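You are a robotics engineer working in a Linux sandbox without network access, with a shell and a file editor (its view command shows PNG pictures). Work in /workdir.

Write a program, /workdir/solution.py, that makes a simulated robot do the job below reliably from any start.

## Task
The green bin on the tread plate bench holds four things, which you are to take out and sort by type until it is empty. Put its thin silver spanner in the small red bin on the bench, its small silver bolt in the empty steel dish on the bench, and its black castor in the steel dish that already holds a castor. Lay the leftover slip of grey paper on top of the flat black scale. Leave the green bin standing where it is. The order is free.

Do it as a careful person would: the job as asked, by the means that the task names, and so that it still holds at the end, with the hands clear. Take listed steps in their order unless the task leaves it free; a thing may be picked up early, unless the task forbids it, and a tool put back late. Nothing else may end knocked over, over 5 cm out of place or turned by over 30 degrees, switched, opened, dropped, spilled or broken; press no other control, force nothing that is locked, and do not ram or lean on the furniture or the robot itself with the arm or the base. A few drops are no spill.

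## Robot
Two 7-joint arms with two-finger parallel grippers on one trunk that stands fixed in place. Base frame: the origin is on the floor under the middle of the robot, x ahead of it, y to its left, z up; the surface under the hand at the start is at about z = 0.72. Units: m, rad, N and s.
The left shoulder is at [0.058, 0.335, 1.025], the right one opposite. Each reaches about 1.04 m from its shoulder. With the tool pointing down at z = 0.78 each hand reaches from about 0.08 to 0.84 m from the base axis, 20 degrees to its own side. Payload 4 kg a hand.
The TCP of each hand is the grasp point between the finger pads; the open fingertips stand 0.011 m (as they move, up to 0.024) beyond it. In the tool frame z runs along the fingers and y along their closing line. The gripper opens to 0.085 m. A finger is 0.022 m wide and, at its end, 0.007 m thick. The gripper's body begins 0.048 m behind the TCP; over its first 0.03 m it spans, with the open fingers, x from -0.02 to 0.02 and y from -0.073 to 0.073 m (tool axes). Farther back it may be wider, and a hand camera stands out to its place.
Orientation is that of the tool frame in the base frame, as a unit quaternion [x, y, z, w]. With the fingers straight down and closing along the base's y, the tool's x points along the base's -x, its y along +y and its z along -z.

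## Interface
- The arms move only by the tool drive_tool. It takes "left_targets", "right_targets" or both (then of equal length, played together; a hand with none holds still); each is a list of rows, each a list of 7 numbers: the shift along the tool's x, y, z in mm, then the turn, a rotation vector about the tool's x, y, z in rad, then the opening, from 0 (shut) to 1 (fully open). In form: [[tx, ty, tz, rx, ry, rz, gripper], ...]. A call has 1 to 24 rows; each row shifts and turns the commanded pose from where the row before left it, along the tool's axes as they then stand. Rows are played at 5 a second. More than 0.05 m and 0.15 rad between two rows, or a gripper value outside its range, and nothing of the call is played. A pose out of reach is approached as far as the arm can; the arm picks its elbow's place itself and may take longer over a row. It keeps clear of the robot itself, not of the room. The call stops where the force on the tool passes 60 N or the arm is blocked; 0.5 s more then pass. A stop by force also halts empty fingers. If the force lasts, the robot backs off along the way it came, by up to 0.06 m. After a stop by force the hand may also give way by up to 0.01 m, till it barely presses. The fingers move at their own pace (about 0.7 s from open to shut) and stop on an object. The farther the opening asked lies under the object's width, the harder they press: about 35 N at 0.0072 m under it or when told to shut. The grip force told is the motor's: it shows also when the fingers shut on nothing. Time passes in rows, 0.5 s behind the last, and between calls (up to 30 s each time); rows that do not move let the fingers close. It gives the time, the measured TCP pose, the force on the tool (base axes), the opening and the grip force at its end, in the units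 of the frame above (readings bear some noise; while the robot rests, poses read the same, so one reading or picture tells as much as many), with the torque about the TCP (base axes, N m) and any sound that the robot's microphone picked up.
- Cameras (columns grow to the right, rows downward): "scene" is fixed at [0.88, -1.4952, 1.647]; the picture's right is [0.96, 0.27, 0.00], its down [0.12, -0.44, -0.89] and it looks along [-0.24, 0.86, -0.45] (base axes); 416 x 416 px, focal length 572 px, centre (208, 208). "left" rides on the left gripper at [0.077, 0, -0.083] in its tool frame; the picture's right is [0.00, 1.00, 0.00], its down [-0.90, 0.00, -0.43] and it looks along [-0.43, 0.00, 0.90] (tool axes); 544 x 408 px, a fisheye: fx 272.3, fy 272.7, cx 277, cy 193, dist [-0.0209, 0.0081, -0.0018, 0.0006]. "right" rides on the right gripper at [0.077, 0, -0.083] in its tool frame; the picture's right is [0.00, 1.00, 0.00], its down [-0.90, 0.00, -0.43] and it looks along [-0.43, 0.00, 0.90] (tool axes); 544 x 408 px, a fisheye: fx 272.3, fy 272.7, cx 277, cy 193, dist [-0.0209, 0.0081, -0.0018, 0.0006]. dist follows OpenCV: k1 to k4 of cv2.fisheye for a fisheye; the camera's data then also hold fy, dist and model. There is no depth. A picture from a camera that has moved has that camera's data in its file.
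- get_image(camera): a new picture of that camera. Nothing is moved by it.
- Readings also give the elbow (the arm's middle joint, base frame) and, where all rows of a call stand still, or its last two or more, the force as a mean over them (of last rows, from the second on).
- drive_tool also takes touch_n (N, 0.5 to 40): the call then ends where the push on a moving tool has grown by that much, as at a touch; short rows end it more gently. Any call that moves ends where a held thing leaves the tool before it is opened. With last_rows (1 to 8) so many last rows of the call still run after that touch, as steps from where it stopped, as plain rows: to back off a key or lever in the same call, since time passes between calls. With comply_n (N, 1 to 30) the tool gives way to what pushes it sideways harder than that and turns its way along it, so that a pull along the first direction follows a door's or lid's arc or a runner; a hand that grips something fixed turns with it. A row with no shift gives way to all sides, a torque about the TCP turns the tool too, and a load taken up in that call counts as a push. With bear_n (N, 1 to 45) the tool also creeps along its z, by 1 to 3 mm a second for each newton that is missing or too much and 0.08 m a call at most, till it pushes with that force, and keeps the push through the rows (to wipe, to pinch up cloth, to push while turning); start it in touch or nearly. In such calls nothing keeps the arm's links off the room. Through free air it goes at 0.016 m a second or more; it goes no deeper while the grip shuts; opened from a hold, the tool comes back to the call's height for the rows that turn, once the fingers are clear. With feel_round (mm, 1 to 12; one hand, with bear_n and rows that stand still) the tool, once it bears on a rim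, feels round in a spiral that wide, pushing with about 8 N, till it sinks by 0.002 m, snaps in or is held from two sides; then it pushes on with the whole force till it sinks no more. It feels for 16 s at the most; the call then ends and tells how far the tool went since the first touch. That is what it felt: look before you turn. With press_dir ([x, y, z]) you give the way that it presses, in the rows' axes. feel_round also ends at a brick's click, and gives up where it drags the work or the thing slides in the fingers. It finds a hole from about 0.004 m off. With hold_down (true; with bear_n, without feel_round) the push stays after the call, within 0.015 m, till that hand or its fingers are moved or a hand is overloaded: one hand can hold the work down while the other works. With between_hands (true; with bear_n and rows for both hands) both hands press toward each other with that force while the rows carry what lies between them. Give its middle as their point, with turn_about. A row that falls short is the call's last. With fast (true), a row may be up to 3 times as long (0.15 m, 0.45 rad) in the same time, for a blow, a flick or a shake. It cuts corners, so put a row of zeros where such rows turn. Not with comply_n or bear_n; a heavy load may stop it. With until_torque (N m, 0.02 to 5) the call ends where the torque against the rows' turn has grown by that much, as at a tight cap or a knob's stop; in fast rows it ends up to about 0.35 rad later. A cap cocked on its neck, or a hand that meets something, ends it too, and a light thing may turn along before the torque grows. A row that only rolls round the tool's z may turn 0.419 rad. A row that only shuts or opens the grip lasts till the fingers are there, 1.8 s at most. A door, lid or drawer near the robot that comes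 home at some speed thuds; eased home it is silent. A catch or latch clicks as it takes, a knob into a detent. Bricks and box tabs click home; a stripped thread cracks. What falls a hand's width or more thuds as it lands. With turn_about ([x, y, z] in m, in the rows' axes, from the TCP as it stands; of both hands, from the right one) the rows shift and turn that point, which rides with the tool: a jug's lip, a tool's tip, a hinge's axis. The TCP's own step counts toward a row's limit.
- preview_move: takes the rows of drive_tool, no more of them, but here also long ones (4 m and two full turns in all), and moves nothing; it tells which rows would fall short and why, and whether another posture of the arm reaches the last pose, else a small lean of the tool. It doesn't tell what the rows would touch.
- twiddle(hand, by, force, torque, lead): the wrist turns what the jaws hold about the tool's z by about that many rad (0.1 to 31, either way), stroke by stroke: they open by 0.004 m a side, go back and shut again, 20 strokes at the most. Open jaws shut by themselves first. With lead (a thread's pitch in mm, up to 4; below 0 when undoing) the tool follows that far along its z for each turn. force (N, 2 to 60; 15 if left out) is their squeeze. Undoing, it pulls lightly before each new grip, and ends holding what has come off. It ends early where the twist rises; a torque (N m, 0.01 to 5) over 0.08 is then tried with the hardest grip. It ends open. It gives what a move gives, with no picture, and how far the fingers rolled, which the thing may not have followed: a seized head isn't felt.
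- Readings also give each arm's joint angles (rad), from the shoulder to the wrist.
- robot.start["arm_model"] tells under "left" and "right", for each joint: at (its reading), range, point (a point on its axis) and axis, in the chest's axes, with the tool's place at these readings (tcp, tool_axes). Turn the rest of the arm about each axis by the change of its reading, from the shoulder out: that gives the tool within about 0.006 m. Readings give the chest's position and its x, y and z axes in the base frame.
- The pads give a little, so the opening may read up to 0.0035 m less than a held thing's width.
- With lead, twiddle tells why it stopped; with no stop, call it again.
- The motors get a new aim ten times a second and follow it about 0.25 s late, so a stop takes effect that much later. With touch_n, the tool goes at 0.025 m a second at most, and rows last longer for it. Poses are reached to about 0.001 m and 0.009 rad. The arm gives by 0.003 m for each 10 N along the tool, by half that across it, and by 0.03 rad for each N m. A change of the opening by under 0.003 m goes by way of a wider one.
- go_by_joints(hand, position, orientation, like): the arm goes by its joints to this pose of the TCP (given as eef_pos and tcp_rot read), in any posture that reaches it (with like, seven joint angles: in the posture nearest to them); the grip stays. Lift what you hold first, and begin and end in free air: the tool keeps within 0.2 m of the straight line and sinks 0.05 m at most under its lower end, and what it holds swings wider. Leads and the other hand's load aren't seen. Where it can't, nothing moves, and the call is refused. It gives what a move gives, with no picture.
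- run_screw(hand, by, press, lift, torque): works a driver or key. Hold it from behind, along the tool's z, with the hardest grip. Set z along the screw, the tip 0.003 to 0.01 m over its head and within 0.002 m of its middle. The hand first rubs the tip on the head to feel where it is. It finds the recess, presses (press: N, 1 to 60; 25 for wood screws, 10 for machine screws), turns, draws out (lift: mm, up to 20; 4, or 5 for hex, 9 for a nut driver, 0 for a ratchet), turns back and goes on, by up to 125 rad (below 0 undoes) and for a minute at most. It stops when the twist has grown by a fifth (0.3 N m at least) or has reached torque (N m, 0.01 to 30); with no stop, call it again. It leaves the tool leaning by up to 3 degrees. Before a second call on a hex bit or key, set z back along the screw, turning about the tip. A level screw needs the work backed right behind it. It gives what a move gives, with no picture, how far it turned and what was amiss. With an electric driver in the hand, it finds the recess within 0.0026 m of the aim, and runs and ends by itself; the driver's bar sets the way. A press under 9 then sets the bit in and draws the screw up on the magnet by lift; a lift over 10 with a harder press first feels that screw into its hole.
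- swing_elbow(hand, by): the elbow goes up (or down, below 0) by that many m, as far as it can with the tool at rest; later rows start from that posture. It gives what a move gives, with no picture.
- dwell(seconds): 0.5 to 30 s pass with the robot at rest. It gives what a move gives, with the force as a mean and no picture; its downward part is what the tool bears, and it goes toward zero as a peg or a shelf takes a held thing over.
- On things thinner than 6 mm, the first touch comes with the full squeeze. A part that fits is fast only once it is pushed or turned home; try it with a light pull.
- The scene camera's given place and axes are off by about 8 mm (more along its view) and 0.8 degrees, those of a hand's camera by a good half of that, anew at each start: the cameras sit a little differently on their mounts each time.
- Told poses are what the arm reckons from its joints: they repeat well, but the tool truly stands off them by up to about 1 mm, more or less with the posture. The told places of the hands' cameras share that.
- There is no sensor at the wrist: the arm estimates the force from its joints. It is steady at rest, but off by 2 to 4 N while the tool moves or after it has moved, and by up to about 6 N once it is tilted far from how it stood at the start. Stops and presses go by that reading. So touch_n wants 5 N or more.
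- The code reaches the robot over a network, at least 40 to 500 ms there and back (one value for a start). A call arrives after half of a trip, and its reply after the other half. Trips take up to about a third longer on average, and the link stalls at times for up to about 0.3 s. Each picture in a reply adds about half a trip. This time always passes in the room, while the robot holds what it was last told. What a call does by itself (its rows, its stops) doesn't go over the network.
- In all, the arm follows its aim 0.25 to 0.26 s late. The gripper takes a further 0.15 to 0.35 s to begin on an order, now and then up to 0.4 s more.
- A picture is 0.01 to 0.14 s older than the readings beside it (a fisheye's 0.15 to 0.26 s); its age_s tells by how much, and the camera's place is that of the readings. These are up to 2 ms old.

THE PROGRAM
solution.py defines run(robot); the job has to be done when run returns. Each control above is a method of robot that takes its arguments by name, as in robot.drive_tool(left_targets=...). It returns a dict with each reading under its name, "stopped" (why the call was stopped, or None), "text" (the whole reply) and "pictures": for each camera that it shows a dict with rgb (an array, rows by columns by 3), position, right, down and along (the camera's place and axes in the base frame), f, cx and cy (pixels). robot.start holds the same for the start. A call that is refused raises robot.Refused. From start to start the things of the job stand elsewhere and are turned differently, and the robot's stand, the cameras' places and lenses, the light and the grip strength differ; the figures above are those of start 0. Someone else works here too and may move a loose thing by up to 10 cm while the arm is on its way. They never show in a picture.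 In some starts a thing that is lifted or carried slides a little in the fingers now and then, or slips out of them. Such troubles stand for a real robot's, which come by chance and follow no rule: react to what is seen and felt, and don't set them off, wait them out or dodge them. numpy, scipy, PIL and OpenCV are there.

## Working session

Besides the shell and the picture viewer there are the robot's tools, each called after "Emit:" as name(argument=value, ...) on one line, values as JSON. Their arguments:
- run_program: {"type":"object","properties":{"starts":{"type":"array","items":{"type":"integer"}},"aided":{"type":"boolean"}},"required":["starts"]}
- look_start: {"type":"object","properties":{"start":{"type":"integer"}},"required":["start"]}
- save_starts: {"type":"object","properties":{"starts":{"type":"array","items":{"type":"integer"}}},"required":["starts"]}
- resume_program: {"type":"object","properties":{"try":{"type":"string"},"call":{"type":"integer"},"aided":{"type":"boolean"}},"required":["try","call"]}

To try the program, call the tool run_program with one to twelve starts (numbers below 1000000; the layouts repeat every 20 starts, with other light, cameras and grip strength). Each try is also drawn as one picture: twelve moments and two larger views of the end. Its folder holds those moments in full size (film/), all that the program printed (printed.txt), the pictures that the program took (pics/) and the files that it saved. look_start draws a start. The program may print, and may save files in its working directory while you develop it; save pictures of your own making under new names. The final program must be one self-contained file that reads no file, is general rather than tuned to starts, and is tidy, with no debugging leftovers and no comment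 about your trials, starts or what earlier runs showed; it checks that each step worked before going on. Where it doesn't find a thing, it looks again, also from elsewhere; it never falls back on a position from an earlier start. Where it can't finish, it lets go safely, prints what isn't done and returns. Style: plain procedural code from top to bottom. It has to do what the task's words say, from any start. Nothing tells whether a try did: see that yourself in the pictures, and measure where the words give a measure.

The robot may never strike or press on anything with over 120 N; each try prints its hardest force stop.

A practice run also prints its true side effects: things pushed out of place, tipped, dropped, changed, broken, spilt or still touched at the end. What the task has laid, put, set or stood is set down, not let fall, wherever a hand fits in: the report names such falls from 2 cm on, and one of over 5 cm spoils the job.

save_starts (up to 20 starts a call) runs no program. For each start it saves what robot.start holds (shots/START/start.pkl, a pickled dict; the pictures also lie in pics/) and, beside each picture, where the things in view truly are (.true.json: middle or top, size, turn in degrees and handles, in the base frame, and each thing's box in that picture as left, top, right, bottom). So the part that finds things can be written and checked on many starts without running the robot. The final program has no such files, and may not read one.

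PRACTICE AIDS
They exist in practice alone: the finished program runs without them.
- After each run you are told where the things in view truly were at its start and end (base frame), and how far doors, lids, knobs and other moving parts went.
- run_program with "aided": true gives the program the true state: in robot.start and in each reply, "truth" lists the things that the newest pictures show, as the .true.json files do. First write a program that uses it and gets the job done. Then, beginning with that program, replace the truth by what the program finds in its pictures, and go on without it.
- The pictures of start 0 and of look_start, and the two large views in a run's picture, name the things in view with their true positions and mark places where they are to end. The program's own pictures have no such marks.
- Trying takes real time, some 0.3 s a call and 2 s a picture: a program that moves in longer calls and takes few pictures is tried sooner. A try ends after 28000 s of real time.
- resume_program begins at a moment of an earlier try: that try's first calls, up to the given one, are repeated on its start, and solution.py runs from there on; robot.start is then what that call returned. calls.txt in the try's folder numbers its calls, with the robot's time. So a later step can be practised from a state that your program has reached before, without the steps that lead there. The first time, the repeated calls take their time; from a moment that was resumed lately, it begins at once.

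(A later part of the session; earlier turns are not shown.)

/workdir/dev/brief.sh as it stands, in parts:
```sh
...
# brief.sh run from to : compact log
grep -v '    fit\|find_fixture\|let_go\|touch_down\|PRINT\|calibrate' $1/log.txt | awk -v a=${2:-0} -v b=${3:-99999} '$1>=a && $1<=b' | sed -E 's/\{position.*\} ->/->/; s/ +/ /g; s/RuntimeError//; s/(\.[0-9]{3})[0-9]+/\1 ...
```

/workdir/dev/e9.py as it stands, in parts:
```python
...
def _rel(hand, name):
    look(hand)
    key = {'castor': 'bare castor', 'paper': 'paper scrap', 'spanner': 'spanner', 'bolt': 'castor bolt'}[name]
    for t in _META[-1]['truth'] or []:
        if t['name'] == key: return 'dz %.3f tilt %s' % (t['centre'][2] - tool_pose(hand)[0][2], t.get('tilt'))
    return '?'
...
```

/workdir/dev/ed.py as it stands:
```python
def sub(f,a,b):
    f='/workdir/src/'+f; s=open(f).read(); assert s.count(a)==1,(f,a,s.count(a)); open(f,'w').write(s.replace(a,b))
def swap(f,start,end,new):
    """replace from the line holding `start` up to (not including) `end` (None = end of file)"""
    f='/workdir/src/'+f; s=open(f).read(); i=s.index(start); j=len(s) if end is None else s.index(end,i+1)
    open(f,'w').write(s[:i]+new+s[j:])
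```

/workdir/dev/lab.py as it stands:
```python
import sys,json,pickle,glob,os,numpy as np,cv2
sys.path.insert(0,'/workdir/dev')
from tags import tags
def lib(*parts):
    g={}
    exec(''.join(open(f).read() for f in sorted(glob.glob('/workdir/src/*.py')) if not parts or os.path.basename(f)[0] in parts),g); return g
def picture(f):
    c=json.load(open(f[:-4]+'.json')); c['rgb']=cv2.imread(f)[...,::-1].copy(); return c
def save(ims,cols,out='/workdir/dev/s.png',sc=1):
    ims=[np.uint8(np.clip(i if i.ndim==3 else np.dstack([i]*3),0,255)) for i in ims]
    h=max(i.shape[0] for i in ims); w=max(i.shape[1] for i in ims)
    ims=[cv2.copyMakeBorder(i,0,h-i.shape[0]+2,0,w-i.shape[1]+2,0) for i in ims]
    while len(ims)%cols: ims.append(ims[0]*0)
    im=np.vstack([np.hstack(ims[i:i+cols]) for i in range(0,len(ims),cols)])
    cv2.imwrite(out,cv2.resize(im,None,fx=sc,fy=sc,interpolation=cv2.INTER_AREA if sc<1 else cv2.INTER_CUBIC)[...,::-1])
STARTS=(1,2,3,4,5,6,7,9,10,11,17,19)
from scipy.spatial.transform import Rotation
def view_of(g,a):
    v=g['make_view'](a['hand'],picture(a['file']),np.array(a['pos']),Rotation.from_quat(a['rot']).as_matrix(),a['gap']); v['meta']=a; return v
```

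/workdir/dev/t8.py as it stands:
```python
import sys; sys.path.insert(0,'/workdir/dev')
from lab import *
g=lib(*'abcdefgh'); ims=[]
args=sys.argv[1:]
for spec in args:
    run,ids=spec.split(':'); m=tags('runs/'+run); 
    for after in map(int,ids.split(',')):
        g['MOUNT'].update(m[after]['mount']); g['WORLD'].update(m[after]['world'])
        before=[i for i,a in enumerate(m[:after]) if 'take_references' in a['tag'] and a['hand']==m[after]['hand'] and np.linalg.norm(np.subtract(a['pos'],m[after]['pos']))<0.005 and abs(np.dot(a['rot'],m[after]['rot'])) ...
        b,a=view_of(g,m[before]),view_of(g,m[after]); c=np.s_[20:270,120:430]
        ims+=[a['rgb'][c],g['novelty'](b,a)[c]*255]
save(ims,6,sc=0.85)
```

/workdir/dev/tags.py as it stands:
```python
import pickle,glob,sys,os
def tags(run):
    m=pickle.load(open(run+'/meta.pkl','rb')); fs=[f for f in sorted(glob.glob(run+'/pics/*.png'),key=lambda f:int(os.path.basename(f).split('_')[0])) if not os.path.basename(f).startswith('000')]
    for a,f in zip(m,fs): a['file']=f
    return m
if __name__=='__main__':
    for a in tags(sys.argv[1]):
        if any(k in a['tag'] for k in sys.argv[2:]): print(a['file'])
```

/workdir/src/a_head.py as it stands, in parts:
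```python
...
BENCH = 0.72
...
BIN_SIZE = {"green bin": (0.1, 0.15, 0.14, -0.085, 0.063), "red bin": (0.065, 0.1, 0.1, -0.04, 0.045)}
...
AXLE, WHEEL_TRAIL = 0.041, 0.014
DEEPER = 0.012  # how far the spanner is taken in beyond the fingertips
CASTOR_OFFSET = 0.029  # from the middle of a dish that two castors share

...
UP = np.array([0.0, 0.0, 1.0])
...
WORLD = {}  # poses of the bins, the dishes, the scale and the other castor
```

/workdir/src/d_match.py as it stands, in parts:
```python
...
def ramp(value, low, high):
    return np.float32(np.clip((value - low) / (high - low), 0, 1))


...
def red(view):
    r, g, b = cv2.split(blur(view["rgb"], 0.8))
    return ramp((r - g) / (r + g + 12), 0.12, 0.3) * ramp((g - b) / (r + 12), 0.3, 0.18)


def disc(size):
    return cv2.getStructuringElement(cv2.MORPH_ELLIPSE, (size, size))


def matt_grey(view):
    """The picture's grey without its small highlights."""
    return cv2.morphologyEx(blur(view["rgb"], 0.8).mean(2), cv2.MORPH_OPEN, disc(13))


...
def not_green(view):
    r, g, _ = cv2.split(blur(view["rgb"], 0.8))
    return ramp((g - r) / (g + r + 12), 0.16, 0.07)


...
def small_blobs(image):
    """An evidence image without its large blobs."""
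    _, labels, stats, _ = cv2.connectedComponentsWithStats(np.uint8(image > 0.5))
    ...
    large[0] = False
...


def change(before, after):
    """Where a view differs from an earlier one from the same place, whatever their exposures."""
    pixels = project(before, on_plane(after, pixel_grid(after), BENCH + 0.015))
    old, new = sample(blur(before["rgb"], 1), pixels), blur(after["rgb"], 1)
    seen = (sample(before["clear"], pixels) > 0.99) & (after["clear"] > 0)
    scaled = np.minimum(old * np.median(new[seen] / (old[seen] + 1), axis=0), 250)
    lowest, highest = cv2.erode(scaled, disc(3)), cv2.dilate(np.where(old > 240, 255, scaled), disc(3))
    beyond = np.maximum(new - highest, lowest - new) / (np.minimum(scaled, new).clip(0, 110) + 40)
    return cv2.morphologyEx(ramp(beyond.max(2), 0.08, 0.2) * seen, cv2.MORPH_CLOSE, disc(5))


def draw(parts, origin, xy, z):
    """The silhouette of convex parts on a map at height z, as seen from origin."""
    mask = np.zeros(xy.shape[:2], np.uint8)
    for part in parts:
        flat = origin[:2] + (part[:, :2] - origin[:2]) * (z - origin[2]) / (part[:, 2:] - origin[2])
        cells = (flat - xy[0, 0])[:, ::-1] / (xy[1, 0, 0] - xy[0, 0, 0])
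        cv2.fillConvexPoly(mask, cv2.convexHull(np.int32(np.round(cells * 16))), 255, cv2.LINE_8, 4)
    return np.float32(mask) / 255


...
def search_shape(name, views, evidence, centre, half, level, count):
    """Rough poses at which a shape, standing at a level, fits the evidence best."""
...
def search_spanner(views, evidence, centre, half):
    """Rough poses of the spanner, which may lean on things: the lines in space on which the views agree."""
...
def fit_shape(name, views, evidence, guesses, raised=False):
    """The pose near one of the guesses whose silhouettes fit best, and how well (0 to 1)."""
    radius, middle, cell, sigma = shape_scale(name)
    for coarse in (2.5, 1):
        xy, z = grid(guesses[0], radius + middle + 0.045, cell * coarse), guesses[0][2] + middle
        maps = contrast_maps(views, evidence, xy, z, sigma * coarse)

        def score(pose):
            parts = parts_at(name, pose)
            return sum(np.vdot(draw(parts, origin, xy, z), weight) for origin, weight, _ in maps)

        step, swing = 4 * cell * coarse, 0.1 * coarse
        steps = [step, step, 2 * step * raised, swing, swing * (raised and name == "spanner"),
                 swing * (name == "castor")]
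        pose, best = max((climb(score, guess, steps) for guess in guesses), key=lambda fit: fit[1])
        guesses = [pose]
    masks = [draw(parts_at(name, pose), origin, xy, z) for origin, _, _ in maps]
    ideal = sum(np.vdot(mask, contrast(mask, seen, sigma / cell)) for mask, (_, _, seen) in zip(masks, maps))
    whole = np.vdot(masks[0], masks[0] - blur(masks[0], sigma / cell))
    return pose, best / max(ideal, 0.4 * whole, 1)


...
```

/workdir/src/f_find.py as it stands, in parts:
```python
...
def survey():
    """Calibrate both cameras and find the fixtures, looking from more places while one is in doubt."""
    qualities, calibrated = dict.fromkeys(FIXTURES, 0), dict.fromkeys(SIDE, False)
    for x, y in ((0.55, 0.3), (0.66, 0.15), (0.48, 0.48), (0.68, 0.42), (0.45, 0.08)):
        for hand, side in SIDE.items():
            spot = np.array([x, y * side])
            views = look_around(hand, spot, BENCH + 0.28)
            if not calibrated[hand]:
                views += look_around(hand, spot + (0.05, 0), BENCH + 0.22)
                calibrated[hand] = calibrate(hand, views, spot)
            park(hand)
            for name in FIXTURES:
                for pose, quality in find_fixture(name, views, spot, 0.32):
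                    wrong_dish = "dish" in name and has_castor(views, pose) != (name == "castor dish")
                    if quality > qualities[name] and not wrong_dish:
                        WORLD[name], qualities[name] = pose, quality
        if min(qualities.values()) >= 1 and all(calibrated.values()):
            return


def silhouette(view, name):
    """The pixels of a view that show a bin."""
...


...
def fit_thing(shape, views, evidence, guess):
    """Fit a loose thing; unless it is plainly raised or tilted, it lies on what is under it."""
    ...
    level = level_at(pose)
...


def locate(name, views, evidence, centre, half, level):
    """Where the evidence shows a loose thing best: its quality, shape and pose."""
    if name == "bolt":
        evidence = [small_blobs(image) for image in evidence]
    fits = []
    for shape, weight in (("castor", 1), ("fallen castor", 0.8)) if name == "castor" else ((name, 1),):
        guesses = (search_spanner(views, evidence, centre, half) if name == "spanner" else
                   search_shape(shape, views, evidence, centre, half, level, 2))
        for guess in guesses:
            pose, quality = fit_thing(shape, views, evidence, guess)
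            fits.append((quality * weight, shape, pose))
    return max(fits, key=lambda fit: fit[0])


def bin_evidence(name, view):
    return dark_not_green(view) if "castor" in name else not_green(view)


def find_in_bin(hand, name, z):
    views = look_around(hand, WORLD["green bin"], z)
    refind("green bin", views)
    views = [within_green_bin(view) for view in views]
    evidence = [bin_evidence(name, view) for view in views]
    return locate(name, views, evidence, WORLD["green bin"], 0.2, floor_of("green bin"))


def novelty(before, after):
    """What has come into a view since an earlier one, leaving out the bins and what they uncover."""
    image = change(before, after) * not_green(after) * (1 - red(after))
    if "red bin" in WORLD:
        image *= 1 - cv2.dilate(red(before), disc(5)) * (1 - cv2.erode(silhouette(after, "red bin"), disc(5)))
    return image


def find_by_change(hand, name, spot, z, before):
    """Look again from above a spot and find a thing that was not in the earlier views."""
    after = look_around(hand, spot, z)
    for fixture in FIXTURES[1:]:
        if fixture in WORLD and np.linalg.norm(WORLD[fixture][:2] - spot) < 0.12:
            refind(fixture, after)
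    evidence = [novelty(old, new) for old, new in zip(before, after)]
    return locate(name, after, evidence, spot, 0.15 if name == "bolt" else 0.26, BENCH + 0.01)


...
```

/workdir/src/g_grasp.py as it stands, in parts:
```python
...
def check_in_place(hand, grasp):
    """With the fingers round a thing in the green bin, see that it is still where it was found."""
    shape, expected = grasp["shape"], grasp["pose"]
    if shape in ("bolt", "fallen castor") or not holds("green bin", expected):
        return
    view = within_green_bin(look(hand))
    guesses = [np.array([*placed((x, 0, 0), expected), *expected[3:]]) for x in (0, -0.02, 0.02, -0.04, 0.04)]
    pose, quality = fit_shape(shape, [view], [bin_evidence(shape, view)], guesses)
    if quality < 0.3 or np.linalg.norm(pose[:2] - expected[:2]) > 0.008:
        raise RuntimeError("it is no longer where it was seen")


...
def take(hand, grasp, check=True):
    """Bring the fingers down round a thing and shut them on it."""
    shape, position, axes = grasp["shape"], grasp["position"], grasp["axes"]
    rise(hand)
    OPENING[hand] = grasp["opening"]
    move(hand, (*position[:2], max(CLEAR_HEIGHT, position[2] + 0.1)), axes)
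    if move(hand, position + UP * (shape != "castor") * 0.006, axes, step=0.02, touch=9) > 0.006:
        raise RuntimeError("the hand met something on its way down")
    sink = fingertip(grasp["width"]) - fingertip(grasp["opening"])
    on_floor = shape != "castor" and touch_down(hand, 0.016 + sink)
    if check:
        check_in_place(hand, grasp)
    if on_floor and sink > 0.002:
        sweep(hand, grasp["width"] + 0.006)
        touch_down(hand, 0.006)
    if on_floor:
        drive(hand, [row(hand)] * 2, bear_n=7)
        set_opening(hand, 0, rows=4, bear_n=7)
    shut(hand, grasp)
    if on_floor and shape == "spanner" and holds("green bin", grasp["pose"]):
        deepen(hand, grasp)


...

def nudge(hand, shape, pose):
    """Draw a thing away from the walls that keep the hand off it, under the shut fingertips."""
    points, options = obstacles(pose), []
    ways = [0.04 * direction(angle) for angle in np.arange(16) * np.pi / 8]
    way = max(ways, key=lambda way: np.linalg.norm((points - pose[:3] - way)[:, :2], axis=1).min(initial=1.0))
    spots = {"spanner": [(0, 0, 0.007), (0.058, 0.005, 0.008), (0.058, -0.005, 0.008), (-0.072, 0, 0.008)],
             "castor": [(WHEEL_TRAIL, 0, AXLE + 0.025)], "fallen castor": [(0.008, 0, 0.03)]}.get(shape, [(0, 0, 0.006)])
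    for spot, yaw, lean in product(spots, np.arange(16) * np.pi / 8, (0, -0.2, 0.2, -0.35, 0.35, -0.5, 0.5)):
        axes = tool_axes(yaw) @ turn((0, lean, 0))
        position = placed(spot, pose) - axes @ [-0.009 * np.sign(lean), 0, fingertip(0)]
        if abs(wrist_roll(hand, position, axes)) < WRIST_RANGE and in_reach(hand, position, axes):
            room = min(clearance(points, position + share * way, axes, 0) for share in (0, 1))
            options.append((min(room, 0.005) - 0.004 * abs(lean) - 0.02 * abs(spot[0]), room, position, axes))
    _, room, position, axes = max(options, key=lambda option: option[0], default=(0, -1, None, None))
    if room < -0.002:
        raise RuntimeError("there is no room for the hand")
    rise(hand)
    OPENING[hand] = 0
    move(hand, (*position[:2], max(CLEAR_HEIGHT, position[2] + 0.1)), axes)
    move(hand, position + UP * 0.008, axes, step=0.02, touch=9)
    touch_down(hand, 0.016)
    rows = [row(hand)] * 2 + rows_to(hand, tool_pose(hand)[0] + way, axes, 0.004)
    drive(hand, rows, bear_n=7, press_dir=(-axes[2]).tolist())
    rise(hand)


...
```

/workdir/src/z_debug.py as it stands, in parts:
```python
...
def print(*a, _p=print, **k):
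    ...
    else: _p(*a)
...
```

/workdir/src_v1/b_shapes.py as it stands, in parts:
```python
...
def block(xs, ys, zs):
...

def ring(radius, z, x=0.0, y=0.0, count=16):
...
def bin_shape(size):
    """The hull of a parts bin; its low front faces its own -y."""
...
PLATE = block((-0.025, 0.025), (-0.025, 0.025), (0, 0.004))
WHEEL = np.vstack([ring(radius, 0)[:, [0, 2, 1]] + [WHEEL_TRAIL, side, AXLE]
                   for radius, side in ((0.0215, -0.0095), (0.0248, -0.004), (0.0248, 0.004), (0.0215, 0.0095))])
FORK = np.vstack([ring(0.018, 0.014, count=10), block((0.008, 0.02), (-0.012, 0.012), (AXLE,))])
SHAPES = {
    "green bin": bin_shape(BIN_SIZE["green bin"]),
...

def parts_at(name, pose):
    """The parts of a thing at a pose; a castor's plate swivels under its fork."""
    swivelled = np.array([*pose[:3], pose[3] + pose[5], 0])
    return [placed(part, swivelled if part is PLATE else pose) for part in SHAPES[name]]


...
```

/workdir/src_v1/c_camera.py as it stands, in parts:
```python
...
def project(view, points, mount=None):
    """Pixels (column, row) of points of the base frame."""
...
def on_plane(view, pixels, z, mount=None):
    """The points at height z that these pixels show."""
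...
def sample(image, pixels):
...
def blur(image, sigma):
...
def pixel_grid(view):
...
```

```bash
cd /workdir; for s in 43 21; do echo == $s; grep -v '    fit\|find_fixture\|let_go\|touch_down\|calibrate\|locate\|plan_grasp\|find_other' runs/012_start$s/log.txt | awk '$1>170' | sed -E 's/\{position.*\} ->/->/; s/ +/ /g; s/RuntimeError//; s/(\.[0-9]{3})[0-9]+/\1/g; s/(left|right) //; s/; the commanded.*one//; s/find_thing [a-z]* -> //' | awk '/HOLD/{printf "%s/%s ", $6, $8; h=1; next} {if(h)print ""; h=0; print substr($0,1,140)}' | grep -v 'sort_out\|deliver [a-z]* -> None'; done
```

```text
== 43
 207.3 (castor, [0.476 0.050 0.724 4.652 0. 0.053]) TRUE [0.476, 0.051, 0.726] yaw -89.0 tilt 0
 228.0 take -> None tcp [0.482 0.036 0.777] gap 0.029
-0.059/5 -0.064/8 -0.088/21 -0.087/21 -0.088/22 
 279.7 EVENT stopped in row 6 (hand): the held thing left the tool [] tcp [0.504 0.138 0.988 ] gap 0.000
 279.7 PRINT castor: it slipped out of the fingers
 293.9 (castor, [ 0.495 0.143 0.724 5.061 0. -0.443]) TRUE [0.495, 0.144, 0.727] yaw -93.0 tilt 0
 313.1 take -> None tcp [0.499 0.129 0.774] gap 0.029
 355.7 (castor, [0.721 0.318 0.734 2.308 0. 0.870]) TRUE [0.72, 0.318, 0.736] yaw 93.0 tilt 0
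 416.4 (paper, [0.500 0.138 0.724 0.800 0. 0. ]) TRUE [0.501, 0.139, 0.724] yaw None tilt None
 437.7 take -> None tcp [0.480 0.117 0.748] gap 0.001
-0.044/None -0.044/None -0.044/None -0.043/None -0.043/None -0.043/None -0.044/None -0.044/None 
 553.2 (paper, [ 0.477 0.375 0.738 -0.033 0. 0. ]) TRUE [0.485, 0.376, 0.741] yaw None tilt None
 623.7 (spanner, [0.549 0.026 0.724 4.700 0. 0. ]) TRUE [0.55, 0.025, 0.728] yaw -90.0 tilt 1
 667.8 take -> None tcp [ 0.505 -0.029 0.779] gap 0.013
 672.8 PRINT spanner: it slipped out of the fingers
 690.1 (spanner, [ 0.498 0.163 0.724 -0.006 0. 0. ]) TRUE [0.498, 0.166, 0.728] yaw 1.0 tilt 1
 734.1 take -> None tcp [ 0.504 -0.015 0.775] gap 0.013
 736.4 EVENT stopped in row 7 (hand): the held thing left the tool [] tcp [ 0.504 -0.015 0.875] gap 0.000
 736.4 deliver RAISED ('it slipped out of the fingers') tcp [ 0.504 -0.015 0.875] gap 0.000
 736.4 PRINT spanner: it slipped out of the fingers
 752.3 (spanner, [ 0.506 -0.027 0.764 4.671 -0.418 0. ]) TRUE [0.507, -0.024, 0.767] yaw -92.0 tilt 26
 768.5 take -> None tcp [ 0.507 -0.020 0.778] gap 0.013
 806.8 (spanner, [ 0.483 -0.427 0.724 3.721 0. 0. ]) TRUE [0.482, -0.428, 0.728] yaw -147.0 tilt 1
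 842.8 (bolt, [ 0.485 -0.026 0.724 1.644 0. 0. ]) TRUE [0.485, -0.026, 0.728] yaw -90.0 tilt 8
 866.0 take -> None tcp [ 0.495 -0.025 0.748] gap 0.011
-0.021/15 -0.020/33 -0.020/33 -0.020/33 -0.020/33 -0.019/32 -0.020/32 -0.023/32 
 976.1 (bolt, [ 0.518 -0.170 0.734 1.530 0. 0. ]) TRUE [0.517, -0.17, 0.738] yaw -86.0 tilt 60
 983.3 PRINT all four things are sorted
== 21
 174.5 (castor, [0.527 0.050 0.724 4.616 0. 0.087]) TRUE [0.526, 0.051, 0.726] yaw -89.0 tilt 0
 193.2 take -> None tcp [0.531 0.035 0.776] gap 0.029
-0.060/10 -0.060/11 -0.061/11 -0.060/11 -0.059/10 -0.060/11 -0.063/13 -0.063/13 
 331.3 (castor, [ 0.771 0.326 0.734 9.577 0. -0.288]) TRUE [0.77, 0.328, 0.736] yaw -102.0 tilt 0
 381.0 (paper, [0.555 0.139 0.724 0.906 0. 0. ]) TRUE [0.555, 0.14, 0.724] yaw None tilt None
 402.5 take -> None tcp [0.537 0.114 0.749 ] gap 0.001
-0.045/None -0.045/None -0.045/None -0.045/None -0.045/None -0.045/None -0.044/None -0.044/None 
 488.5 (paper, [0.546 0.438 0.738 1.905 0. 0. ]) TRUE [0.545, 0.442, 0.742] yaw None tilt None
 546.0 (spanner, [0.598 0.024 0.724 4.693 0. 0. ]) TRUE [0.6, 0.025, 0.728] yaw -90.0 tilt 1
 577.9 take -> None tcp [ 0.555 -0.029 0.782 ] gap 0.014
-0.012/3 -0.012/3 
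 600.7 EVENT ['heard: thud'] tcp [0.555 0.137 0.966] gap 0.000
 600.7 PRINT spanner: it slipped out of the fingers
 679.1 (spanner, [0.555 0.131 0.724 1.642 0. 0. ]) TRUE [0.557, 0.129, 0.736] yaw -87.0 tilt 90
 697.4 take RAISED ('it is no longer where it was seen') tcp [0.555 0.134 0.747] gap 0.032
 697.4 PRINT spanner: it is no longer where it was seen
 772.4 (spanner, [0.553 0.128 0.738 1.632 0.034 0. ]) TRUE [0.557, 0.129, 0.736] yaw -87.0 tilt 90
 792.4 take RAISED ('the fingers did not close on it as they should') tcp [0.553 0.132 0.751] gap 0.004
 792.4 PRINT spanner: the fingers did not close on it as they should
 868.4 (spanner, [0.552 0.130 0.724 1.652 0. 0. ]) TRUE [0.554, 0.129, 0.736] yaw -86.0 tilt 90
 900.7 take RAISED ('the fingers did not close on it as they should') tcp [0.561 0.137 0.748] gap 0.004
 900.7 PRINT spanner: the fingers did not close on it as they should
 980.1 (spanner, [0.558 0.128 0.737 1.658 0.010 0. ]) TRUE [0.562, 0.129, 0.736] yaw -86.0 tilt 90
1000.5 take RAISED ('the fingers did not close on it as they should') tcp [0.558 0.132 0.753 ] gap 0.004
1000.5 PRINT spanner: the fingers did not close on it as they should
1078.4 (spanner, [0.557 0.131 0.724 1.676 0. 0. ]) TRUE [0.559, 0.129, 0.736] yaw -85.0 tilt 90
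1111.0 take RAISED ('the fingers did not close on it as they should') tcp [0.567 0.137 0.748] gap 0.004
1111.0 PRINT spanner: the fingers did not close on it as they should
1189.3 (spanner, [0.563 0.128 0.736 1.687 0.013 0. ]) TRUE [0.568, 0.129, 0.736] yaw -84.0 tilt 90
1208.3 take RAISED ('it is no longer where it was seen') tcp [0.563 0.133 0.749] gap 0.032
1208.3 PRINT spanner: it is no longer where it was seen
1284.7 (spanner, [0.563 0.128 0.737 1.686 0.031 0. ]) TRUE [0.568, 0.129, 0.736] yaw -84.0 tilt 90
1303.5 take RAISED ('the fingers did not close on it as they should') tcp [0.565 0.118 0.752 ] gap 0.004
1303.5 PRINT spanner: the fingers did not close on it as they should
1379.7 (spanner, [0.559 0.129 0.736 1.699 0.025 0. ]) TRUE [0.564, 0.129, 0.736] yaw -83.0 tilt 90
1400.3 take RAISED ('the fingers did not close on it as they should') tcp [0.568 0.135 0.748] gap 0.004
1400.3 PRINT spanner: the fingers did not close on it as they should
1477.0 (spanner, [0.568 0.131 0.724 1.717 0. 0. ]) TRUE [0.57, 0.129, 0.736] yaw -83.0 tilt 90
1495.8 take RAISED ('it is no longer where it was seen') tcp [0.569 0.119 0.747] gap 0.033
1495.8 PRINT spanner: it is no longer where it was seen
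1572.0 (spanner, [0.565 0.129 0.738 1.716 0.031 0. ]) TRUE [0.57, 0.129, 0.736] yaw -83.0 tilt 90
1592.6 take RAISED ('the fingers did not close on it as they should') tcp [0.547 0.132 0.748] gap 0.004
1592.6 PRINT spanner: the fingers did not close on it as they should
1670.8 (spanner, [0.543 0.127 0.738 1.722 0.016 0. ]) TRUE [0.548, 0.127, 0.736] yaw -82.0 tilt 90
1688.7 take RAISED ('it is no longer where it was seen') tcp [0.545 0.115 0.753] gap 0.033
1688.7 PRINT spanner: it is no longer where it was seen
1738.5 (bolt, [ 0.535 -0.027 0.724 1.582 0. 0. ]) TRUE [0.536, -0.025, 0.728] yaw -90.0 tilt 8
1754.0 take -> None tcp [ 0.535 -0.026 0.748 ] gap 0.011
-0.020/8 -0.020/36 -0.020/36 -0.020/36 -0.022/35 -0.022/35 -0.023/35 -0.025/35 
1843.1 (bolt, [ 0.585 -0.188 0.734 1.560 0. 0. ]) TRUE [0.586, -0.187, 0.738] yaw -95.0 tilt 60
1849.0 PRINT not done: spanner
```

```bash
cd /workdir
python - <<'EOF'
import sys; sys.path.insert(0,'dev')
from ed import *
swap('g_grasp.py','''    if on_floor and shape == "spanner" and holds''','def nudge(','\n\n')
sub('a_head.py','DEEPER = 0.012  # how far the spanner is taken in beyond the fingertips\n','')
swap('b_shapes.py','SHAPES = {','def parts_at','''SPANNER = [*(np.vstack([ring(radius, z, x) for z in (0.002, 0.007)]) for radius, x in ((0.0105, -0.075), (0.0135, 0.069))),
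           np.vstack([block((-0.07,), (-0.005, 0.005), (0.003, 0.007)),
                      block((0.065,), (-0.0075, 0.0075), (0.003, 0.007))])]


def toppled(parts, roll, pitch, middle):
    """Parts rolled about x, then pitched about y, and laid on the ground with their middle over the origin."""
    parts = [(part - middle) @ Rotation.from_euler("xy", (roll, pitch), degrees=True).as_matrix().T for part in parts]
    return [part - UP * np.vstack(parts)[:, 2].min() for part in parts]


SHAPES = {
    "green bin": bin_shape(BIN_SIZE["green bin"]),
    "red bin": bin_shape(BIN_SIZE["red bin"]),
    "castor": [PLATE, FORK, WHEEL],
    "castor on its nose": toppled([PLATE, FORK, WHEEL], 0, 69, (0.008, 0, 0.03)),
    "castor on its heel": toppled([PLATE, FORK, WHEEL], 0, -109, (0.008, 0, 0.03)),
    "castor on its left": toppled([PLATE, FORK, WHEEL], -103, 0, (0.008, 0, 0.03)),
    "castor on its right": toppled([PLATE, FORK, WHEEL], 103, 0, (0.008, 0, 0.03)),
    "spanner": SPANNER,
    "spanner on its edge": toppled(SPANNER, 90, 0, (0, 0, 0.0045)),
    "bolt": [block((-0.008, 0.008), (-0.003, 0.003), (0.003, 0.006))],
    "paper": [block((-0.06, 0.06), (-0.0375, 0.0375), (0.0005,))],
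}


''')
sub('d_match.py','swing * (raised and name == "spanner")','swing * (raised and "spanner" in name)')
swap('f_find.py','def locate(','def bin_evidence','''def locate(name, views, evidence, centre, half, level):
    """Where and in which posture the evidence shows a loose thing best: its quality, shape and pose."""
    if name == "bolt":
        evidence = [small_blobs(image) for image in evidence]
    lines = search_spanner(views, evidence, centre, half) if name == "spanner" else None
    best = (-1.0, None, None)
    for shape in [shape for shape in SHAPES if shape.startswith(name)]:
        for guess in lines or search_shape(shape, views, evidence, centre, half, level, 2 if shape == name else 1):
            pose, quality = fit_thing(shape, views, evidence, guess)
            best = max(best, (quality, shape, pose), key=lambda fit: fit[0])
        if shape == name and best[0] > 0.55:
            break
    return best


''')
swap('f_find.py','def novelty(','def find_by_change','''def novelty(name, before, after):
    """What has come into a view since an earlier one, leaving out the bins and what they uncover."""
    image = change(before, after) * not_green(after) * (1 - red(after))
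    if name == "castor":
        darkening = (matt_grey(after) + 5) / (matt_grey(before) + 5)
        image *= ramp(darkening / np.median(darkening[after["clear"] > 0]), 0.75, 0.55)
    if "red bin" in WORLD:
        image *= 1 - cv2.dilate(red(before), disc(5)) * (1 - cv2.erode(silhouette(after, "red bin"), disc(5)))
    return image


''')
sub('f_find.py','novelty(old, new)','novelty(name, old, new)')
EOF
sed -i "s/g\['novelty'\](b,a)/g['novelty'](os.environ.get('N','spanner'),b,a)/" dev/t8.py; N=castor python dev/t8.py 011_start45:28,29,30 011_start45:40,41,42 011_start43:28,29,30 010_start22:29,30,31 2>&1 | tail -3
```

```text
    before=[i for i,a in enumerate(m[:after]) if 'take_references' in a['tag'] and a['hand']==m[after]['hand'] and np.linalg.norm(np.subtract(a['pos'],m[after]['pos']))<0.005 and abs(np.dot(a['rot'],m[after]['rot']))>0.999][-1]
           ~~~~~~~~~~~~~~~~~~~~~~~~~~~~~~~~~~~~~~~~~~~~~~~~~~~~~~~~~~~~~~~~~~~~~~~~~~~~~~~~~~~~~~~~~~~~~~~~~~~~~~~~~~~~~~~~~~~~~~~~~~~~~~~~~~~~~~~~~~~~~~~~~~~~~~~~~~~~~~~~~~~~~~~~~~~~~~~~~~~~~~~~~~~~~~~~~~~~~~~~~~~~~~~~~~~~^^^^
IndexError: list index out of range
```

```bash
cd /workdir; sed -i "s/'take_references' in a\['tag'\]/('take_references' in a['tag'] or a['tag'].startswith('look_around\/sort_out'))/" dev/t8.py; N=castor python dev/t8.py 011_start45:28,29,30 011_start45:40,41,42 011_start43:28,29,30 010_start22:29,30,31 2>&1 | tail -3
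cat > dev/t10.py <<'EOF'
# replay every find_in_bin / find_by_change of some runs offline: t10.py name run[:from-to] ...
import sys,time; sys.path.insert(0,'/workdir/dev')
from lab import *
g=lib(*'abcdefgh'); name=sys.argv[1]
key={'castor':'bare castor','paper':'paper scrap','spanner':'spanner','bolt':'castor bolt'}[name]
for spec in sys.argv[2:]:
    run,ids=spec.split(':'); m=tags('runs/'+run)
    for i in map(int,ids.split(',')):
        g['MOUNT'].update(m[i]['mount']); g['WORLD'].clear(); g['WORLD'].update(m[min(i+3,len(m)-1)]['world'])
        A=[view_of(g,a) for a in m[i:i+3]]; t=time.time()
        if 'find_in_bin' in m[i]['tag']:
            g['look_around']=lambda *a: A; r=g['find_in_bin'](m[i]['hand'],name,0); w='bin'
        else:
            b=[k for k,a in enumerate(m[:i]) if ('take_references' in a['tag'] or a['tag'].startswith('look_around/sort_out')) and a['hand']==m[i]['hand'] and np.linalg.norm(np.subtract(a['pos'],m[i]['pos']))<0.005 and abs(np.dot(a['rot'],m[i]['rot']))>0.999][-1]
            g['look_around']=lambda *a: A; r=g['find_by_change'](m[i]['hand'],name,np.array(m[i]['pos'][:2]),0,[view_of(g,a) for a in m[b:b+3]]); w='chg'
        tr=[t_ for a in m[i:i+3] for t_ in a['truth'] or [] if t_['name']==key][:1]
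        print(run[-7:],i,w,np.round(m[i]['pos'][:2],2),'q %.2f'%r[0],r[1],np.round(r[2][:3],3),np.degrees(g['wrap'](r[2][3:5])).round(),'| true',[(x['centre'],x.get('yaw'),x.get('tilt')) for x in tr],'%.0fs'%(time.time()-t))
EOF
python dev/t10.py castor 011_start45:28,31,34,40,43 011_start43:28,31,34 010_start22:29 010_start29:29 010_start37:29
```

```text
start45 28 chg [0.63 0.19] q 0.47 castor on its nose [0.672 0.145 0.72 ] [27.  0.] | true [([0.647, 0.132, 0.744], 28.0, 69)] 11s
start45 31 bin [0.51 0.07] q 0.21 castor [0.569 0.035 0.724] [-124.    0.] | true [([0.647, 0.132, 0.744], 28.0, 69)] 8s
start45 34 chg [0.75 0.32] q 0.45 castor on its nose [0.676 0.148 0.72 ] [27.  0.] | true [([0.647, 0.132, 0.744], 28.0, 69)] 12s
start45 40 chg [0.63 0.2 ] q 0.23 castor [0.667 0.206 0.72 ] [129.   0.] | true [([0.648, 0.216, 0.745], -85.0, 103)] 10s
start45 43 chg [0.75 0.32] q 0.25 castor on its left [0.679 0.214 0.72 ] [-86.   0.] | true [([0.648, 0.216, 0.745], -85.0, 103)] 11s
start43 28 chg [0.75 0.32] q 0.40 castor on its nose [0.738 0.311 0.734] [-73.   0.] | true [([0.729, 0.339, 0.76], -60.0, 72)] 11s
start43 31 chg [0.63 0.2 ] q 0.38 castor on its nose [0.738 0.309 0.734] [-70.   0.] | true [([0.729, 0.339, 0.76], -60.0, 72)] 11s
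start43 34 bin [0.5  0.07] q 0.19 castor [0.568 0.065 0.724] [123.   0.] | true [([0.729, 0.339, 0.76], -60.0, 72)] 8s
start22 29 chg [0.8  0.37] q 0.38 castor [0.771 0.372 0.734] [-154.    0.] | true [([0.77, 0.373, 0.736], -95.0, 0)] 12s
start29 29 chg [0.75 0.32] q 0.43 castor [0.721 0.32  0.734] [-100.    0.] | true [([0.719, 0.321, 0.736], -93.0, 0)] 12s
start37 29 chg [0.7  0.32] q 0.40 castor [0.672 0.321 0.734] [150.   0.] | true [([0.67, 0.319, 0.736], 92.0, 0)] 11s
```

View /workdir/dev/s.png

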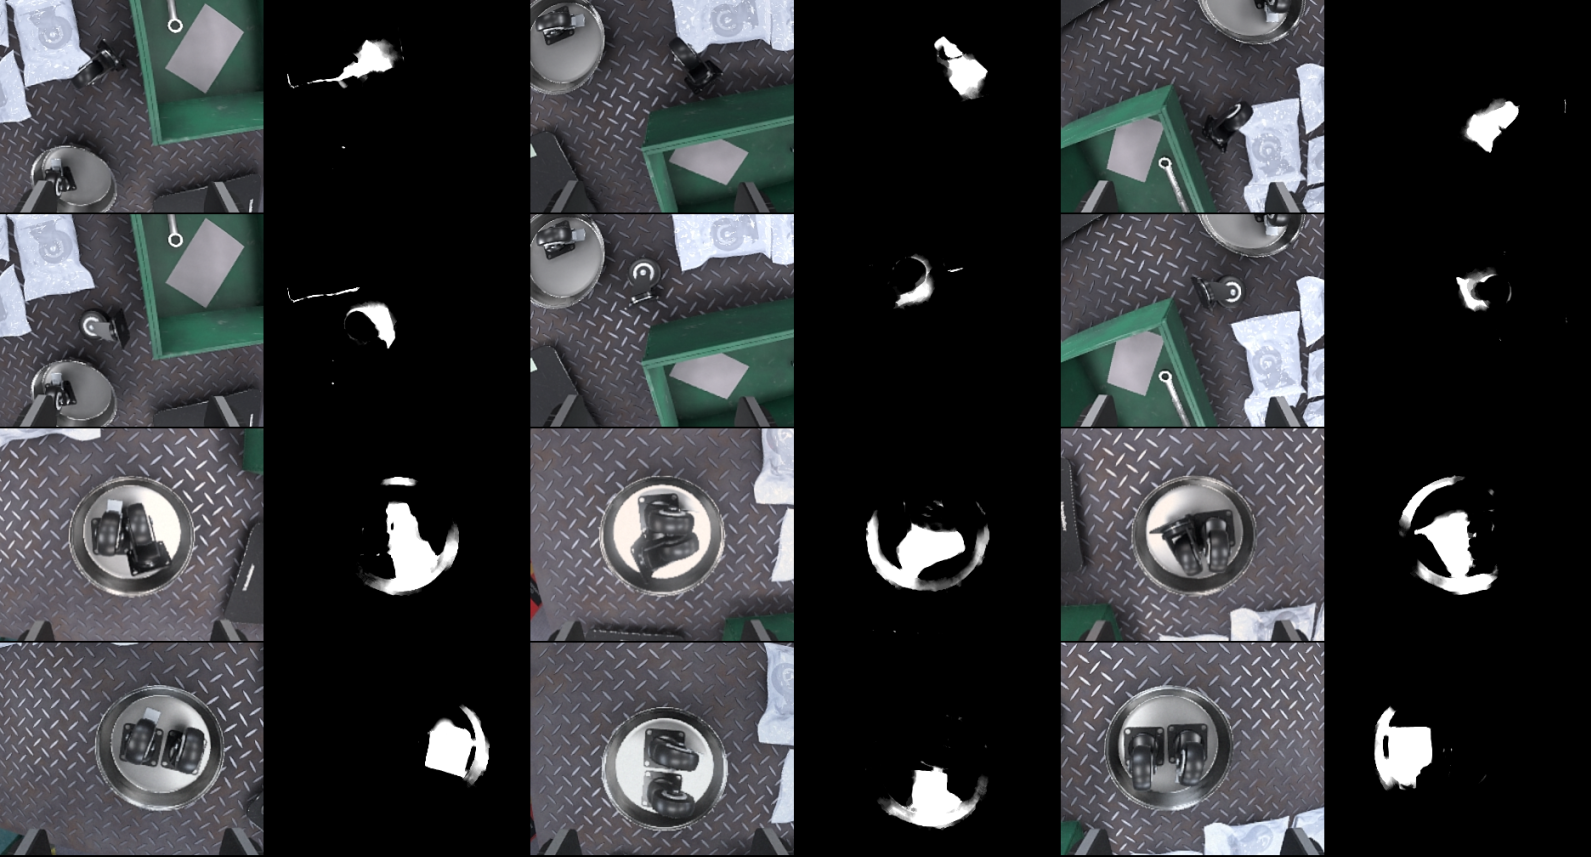

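```bash
cd /workdir; python - <<'EOF'
import sys; sys.path.insert(0,'dev')
from ed import *
swap('d_match.py','def change(','def draw(','''def change(before, after, shadow=0.92):
    """Where a view differs from an earlier one from the same place, whatever their exposures.

    What has only darkened to the share shadow of its former brightness does not count.
    """
    pixels = project(before, on_plane(after, pixel_grid(after), BENCH + 0.015))
    old, new = sample(blur(before["rgb"], 1), pixels), blur(after["rgb"], 1)
    seen = (sample(before["clear"], pixels) > 0.99) & (after["clear"] > 0)
    scaled = np.minimum(old * np.median(new[seen] / (old[seen] + 1), axis=0), 250)
    lowest, highest = shadow * cv2.erode(scaled, disc(3)), cv2.dilate(np.where(old > 240, 255, scaled), disc(3))
    beyond = np.maximum(new - highest, lowest - new) / (np.minimum(scaled, new).clip(0, 110) + 40)
    return ramp(beyond.max(2), 0.08, 0.2) * seen


'''.replace('shadow=0.92','shadow'))
swap('f_find.py','    image = change(before','    if "red bin" in WORLD','''    shadow, gaps = (0.8, 15) if name == "castor" else (1, 5)
    image = cv2.morphologyEx(change(before, after, shadow), cv2.MORPH_CLOSE, disc(gaps))
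    image *= not_green(after) * (1 - red(after))
''')
EOF
N=castor python dev/t8.py 011_start45:28,29,30 011_start45:40,41,42 011_start43:28,29,30 2>&1 | tail -3
python dev/t10.py castor 011_start45:28,34,40,43,100,112 011_start43:28,31 010_start22:29 010_start29:29 010_start37:29
```

```text
start45 28 chg [0.63 0.19] q 0.51 castor on its nose [0.673 0.145 0.72 ] [27.  0.] | true [([0.647, 0.132, 0.744], 28.0, 69)] 12s
start45 34 chg [0.75 0.32] q 0.41 castor on its nose [0.677 0.148 0.72 ] [27.  0.] | true [([0.647, 0.132, 0.744], 28.0, 69)] 12s
start45 40 chg [0.63 0.2 ] q 0.38 castor [0.668 0.208 0.72 ] [-1.  0.] | true [([0.648, 0.216, 0.745], -85.0, 103)] 12s
start45 43 chg [0.75 0.32] q 0.37 castor on its left [0.678 0.213 0.72 ] [-86.   0.] | true [([0.648, 0.216, 0.745], -85.0, 103)] 11s
start45 100 bin [0.51 0.07] q 0.23 castor [0.568 0.088 0.724] [-117.    0.] | true [([0.645, 0.203, 0.745], -74.0, 102)] 6s
start45 112 bin [0.5  0.07] q 0.22 castor [0.533 0.088 0.724] [-150.    0.] | true [([0.645, 0.203, 0.745], -74.0, 102)] 5s
start43 28 chg [0.75 0.32] q 0.37 castor on its nose [0.738 0.312 0.734] [-73.   0.] | true [([0.729, 0.339, 0.76], -60.0, 72)] 9s
start43 31 chg [0.63 0.2 ] q 0.41 castor on its nose [0.737 0.309 0.734] [-70.   0.] | true [([0.729, 0.339, 0.76], -60.0, 72)] 12s
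start22 29 chg [0.8  0.37] q 0.36 castor [0.77  0.372 0.734] [-157.    0.] | true [([0.77, 0.373, 0.736], -95.0, 0)] 11s
start29 29 chg [0.75 0.32] q 0.38 castor [0.72  0.32  0.734] [-115.    0.] | true [([0.719, 0.321, 0.736], -93.0, 0)] 10s
start37 29 chg [0.7  0.32] q 0.44 castor [0.67  0.32  0.734] [109.   0.] | true [([0.67, 0.319, 0.736], 92.0, 0)] 10s
```

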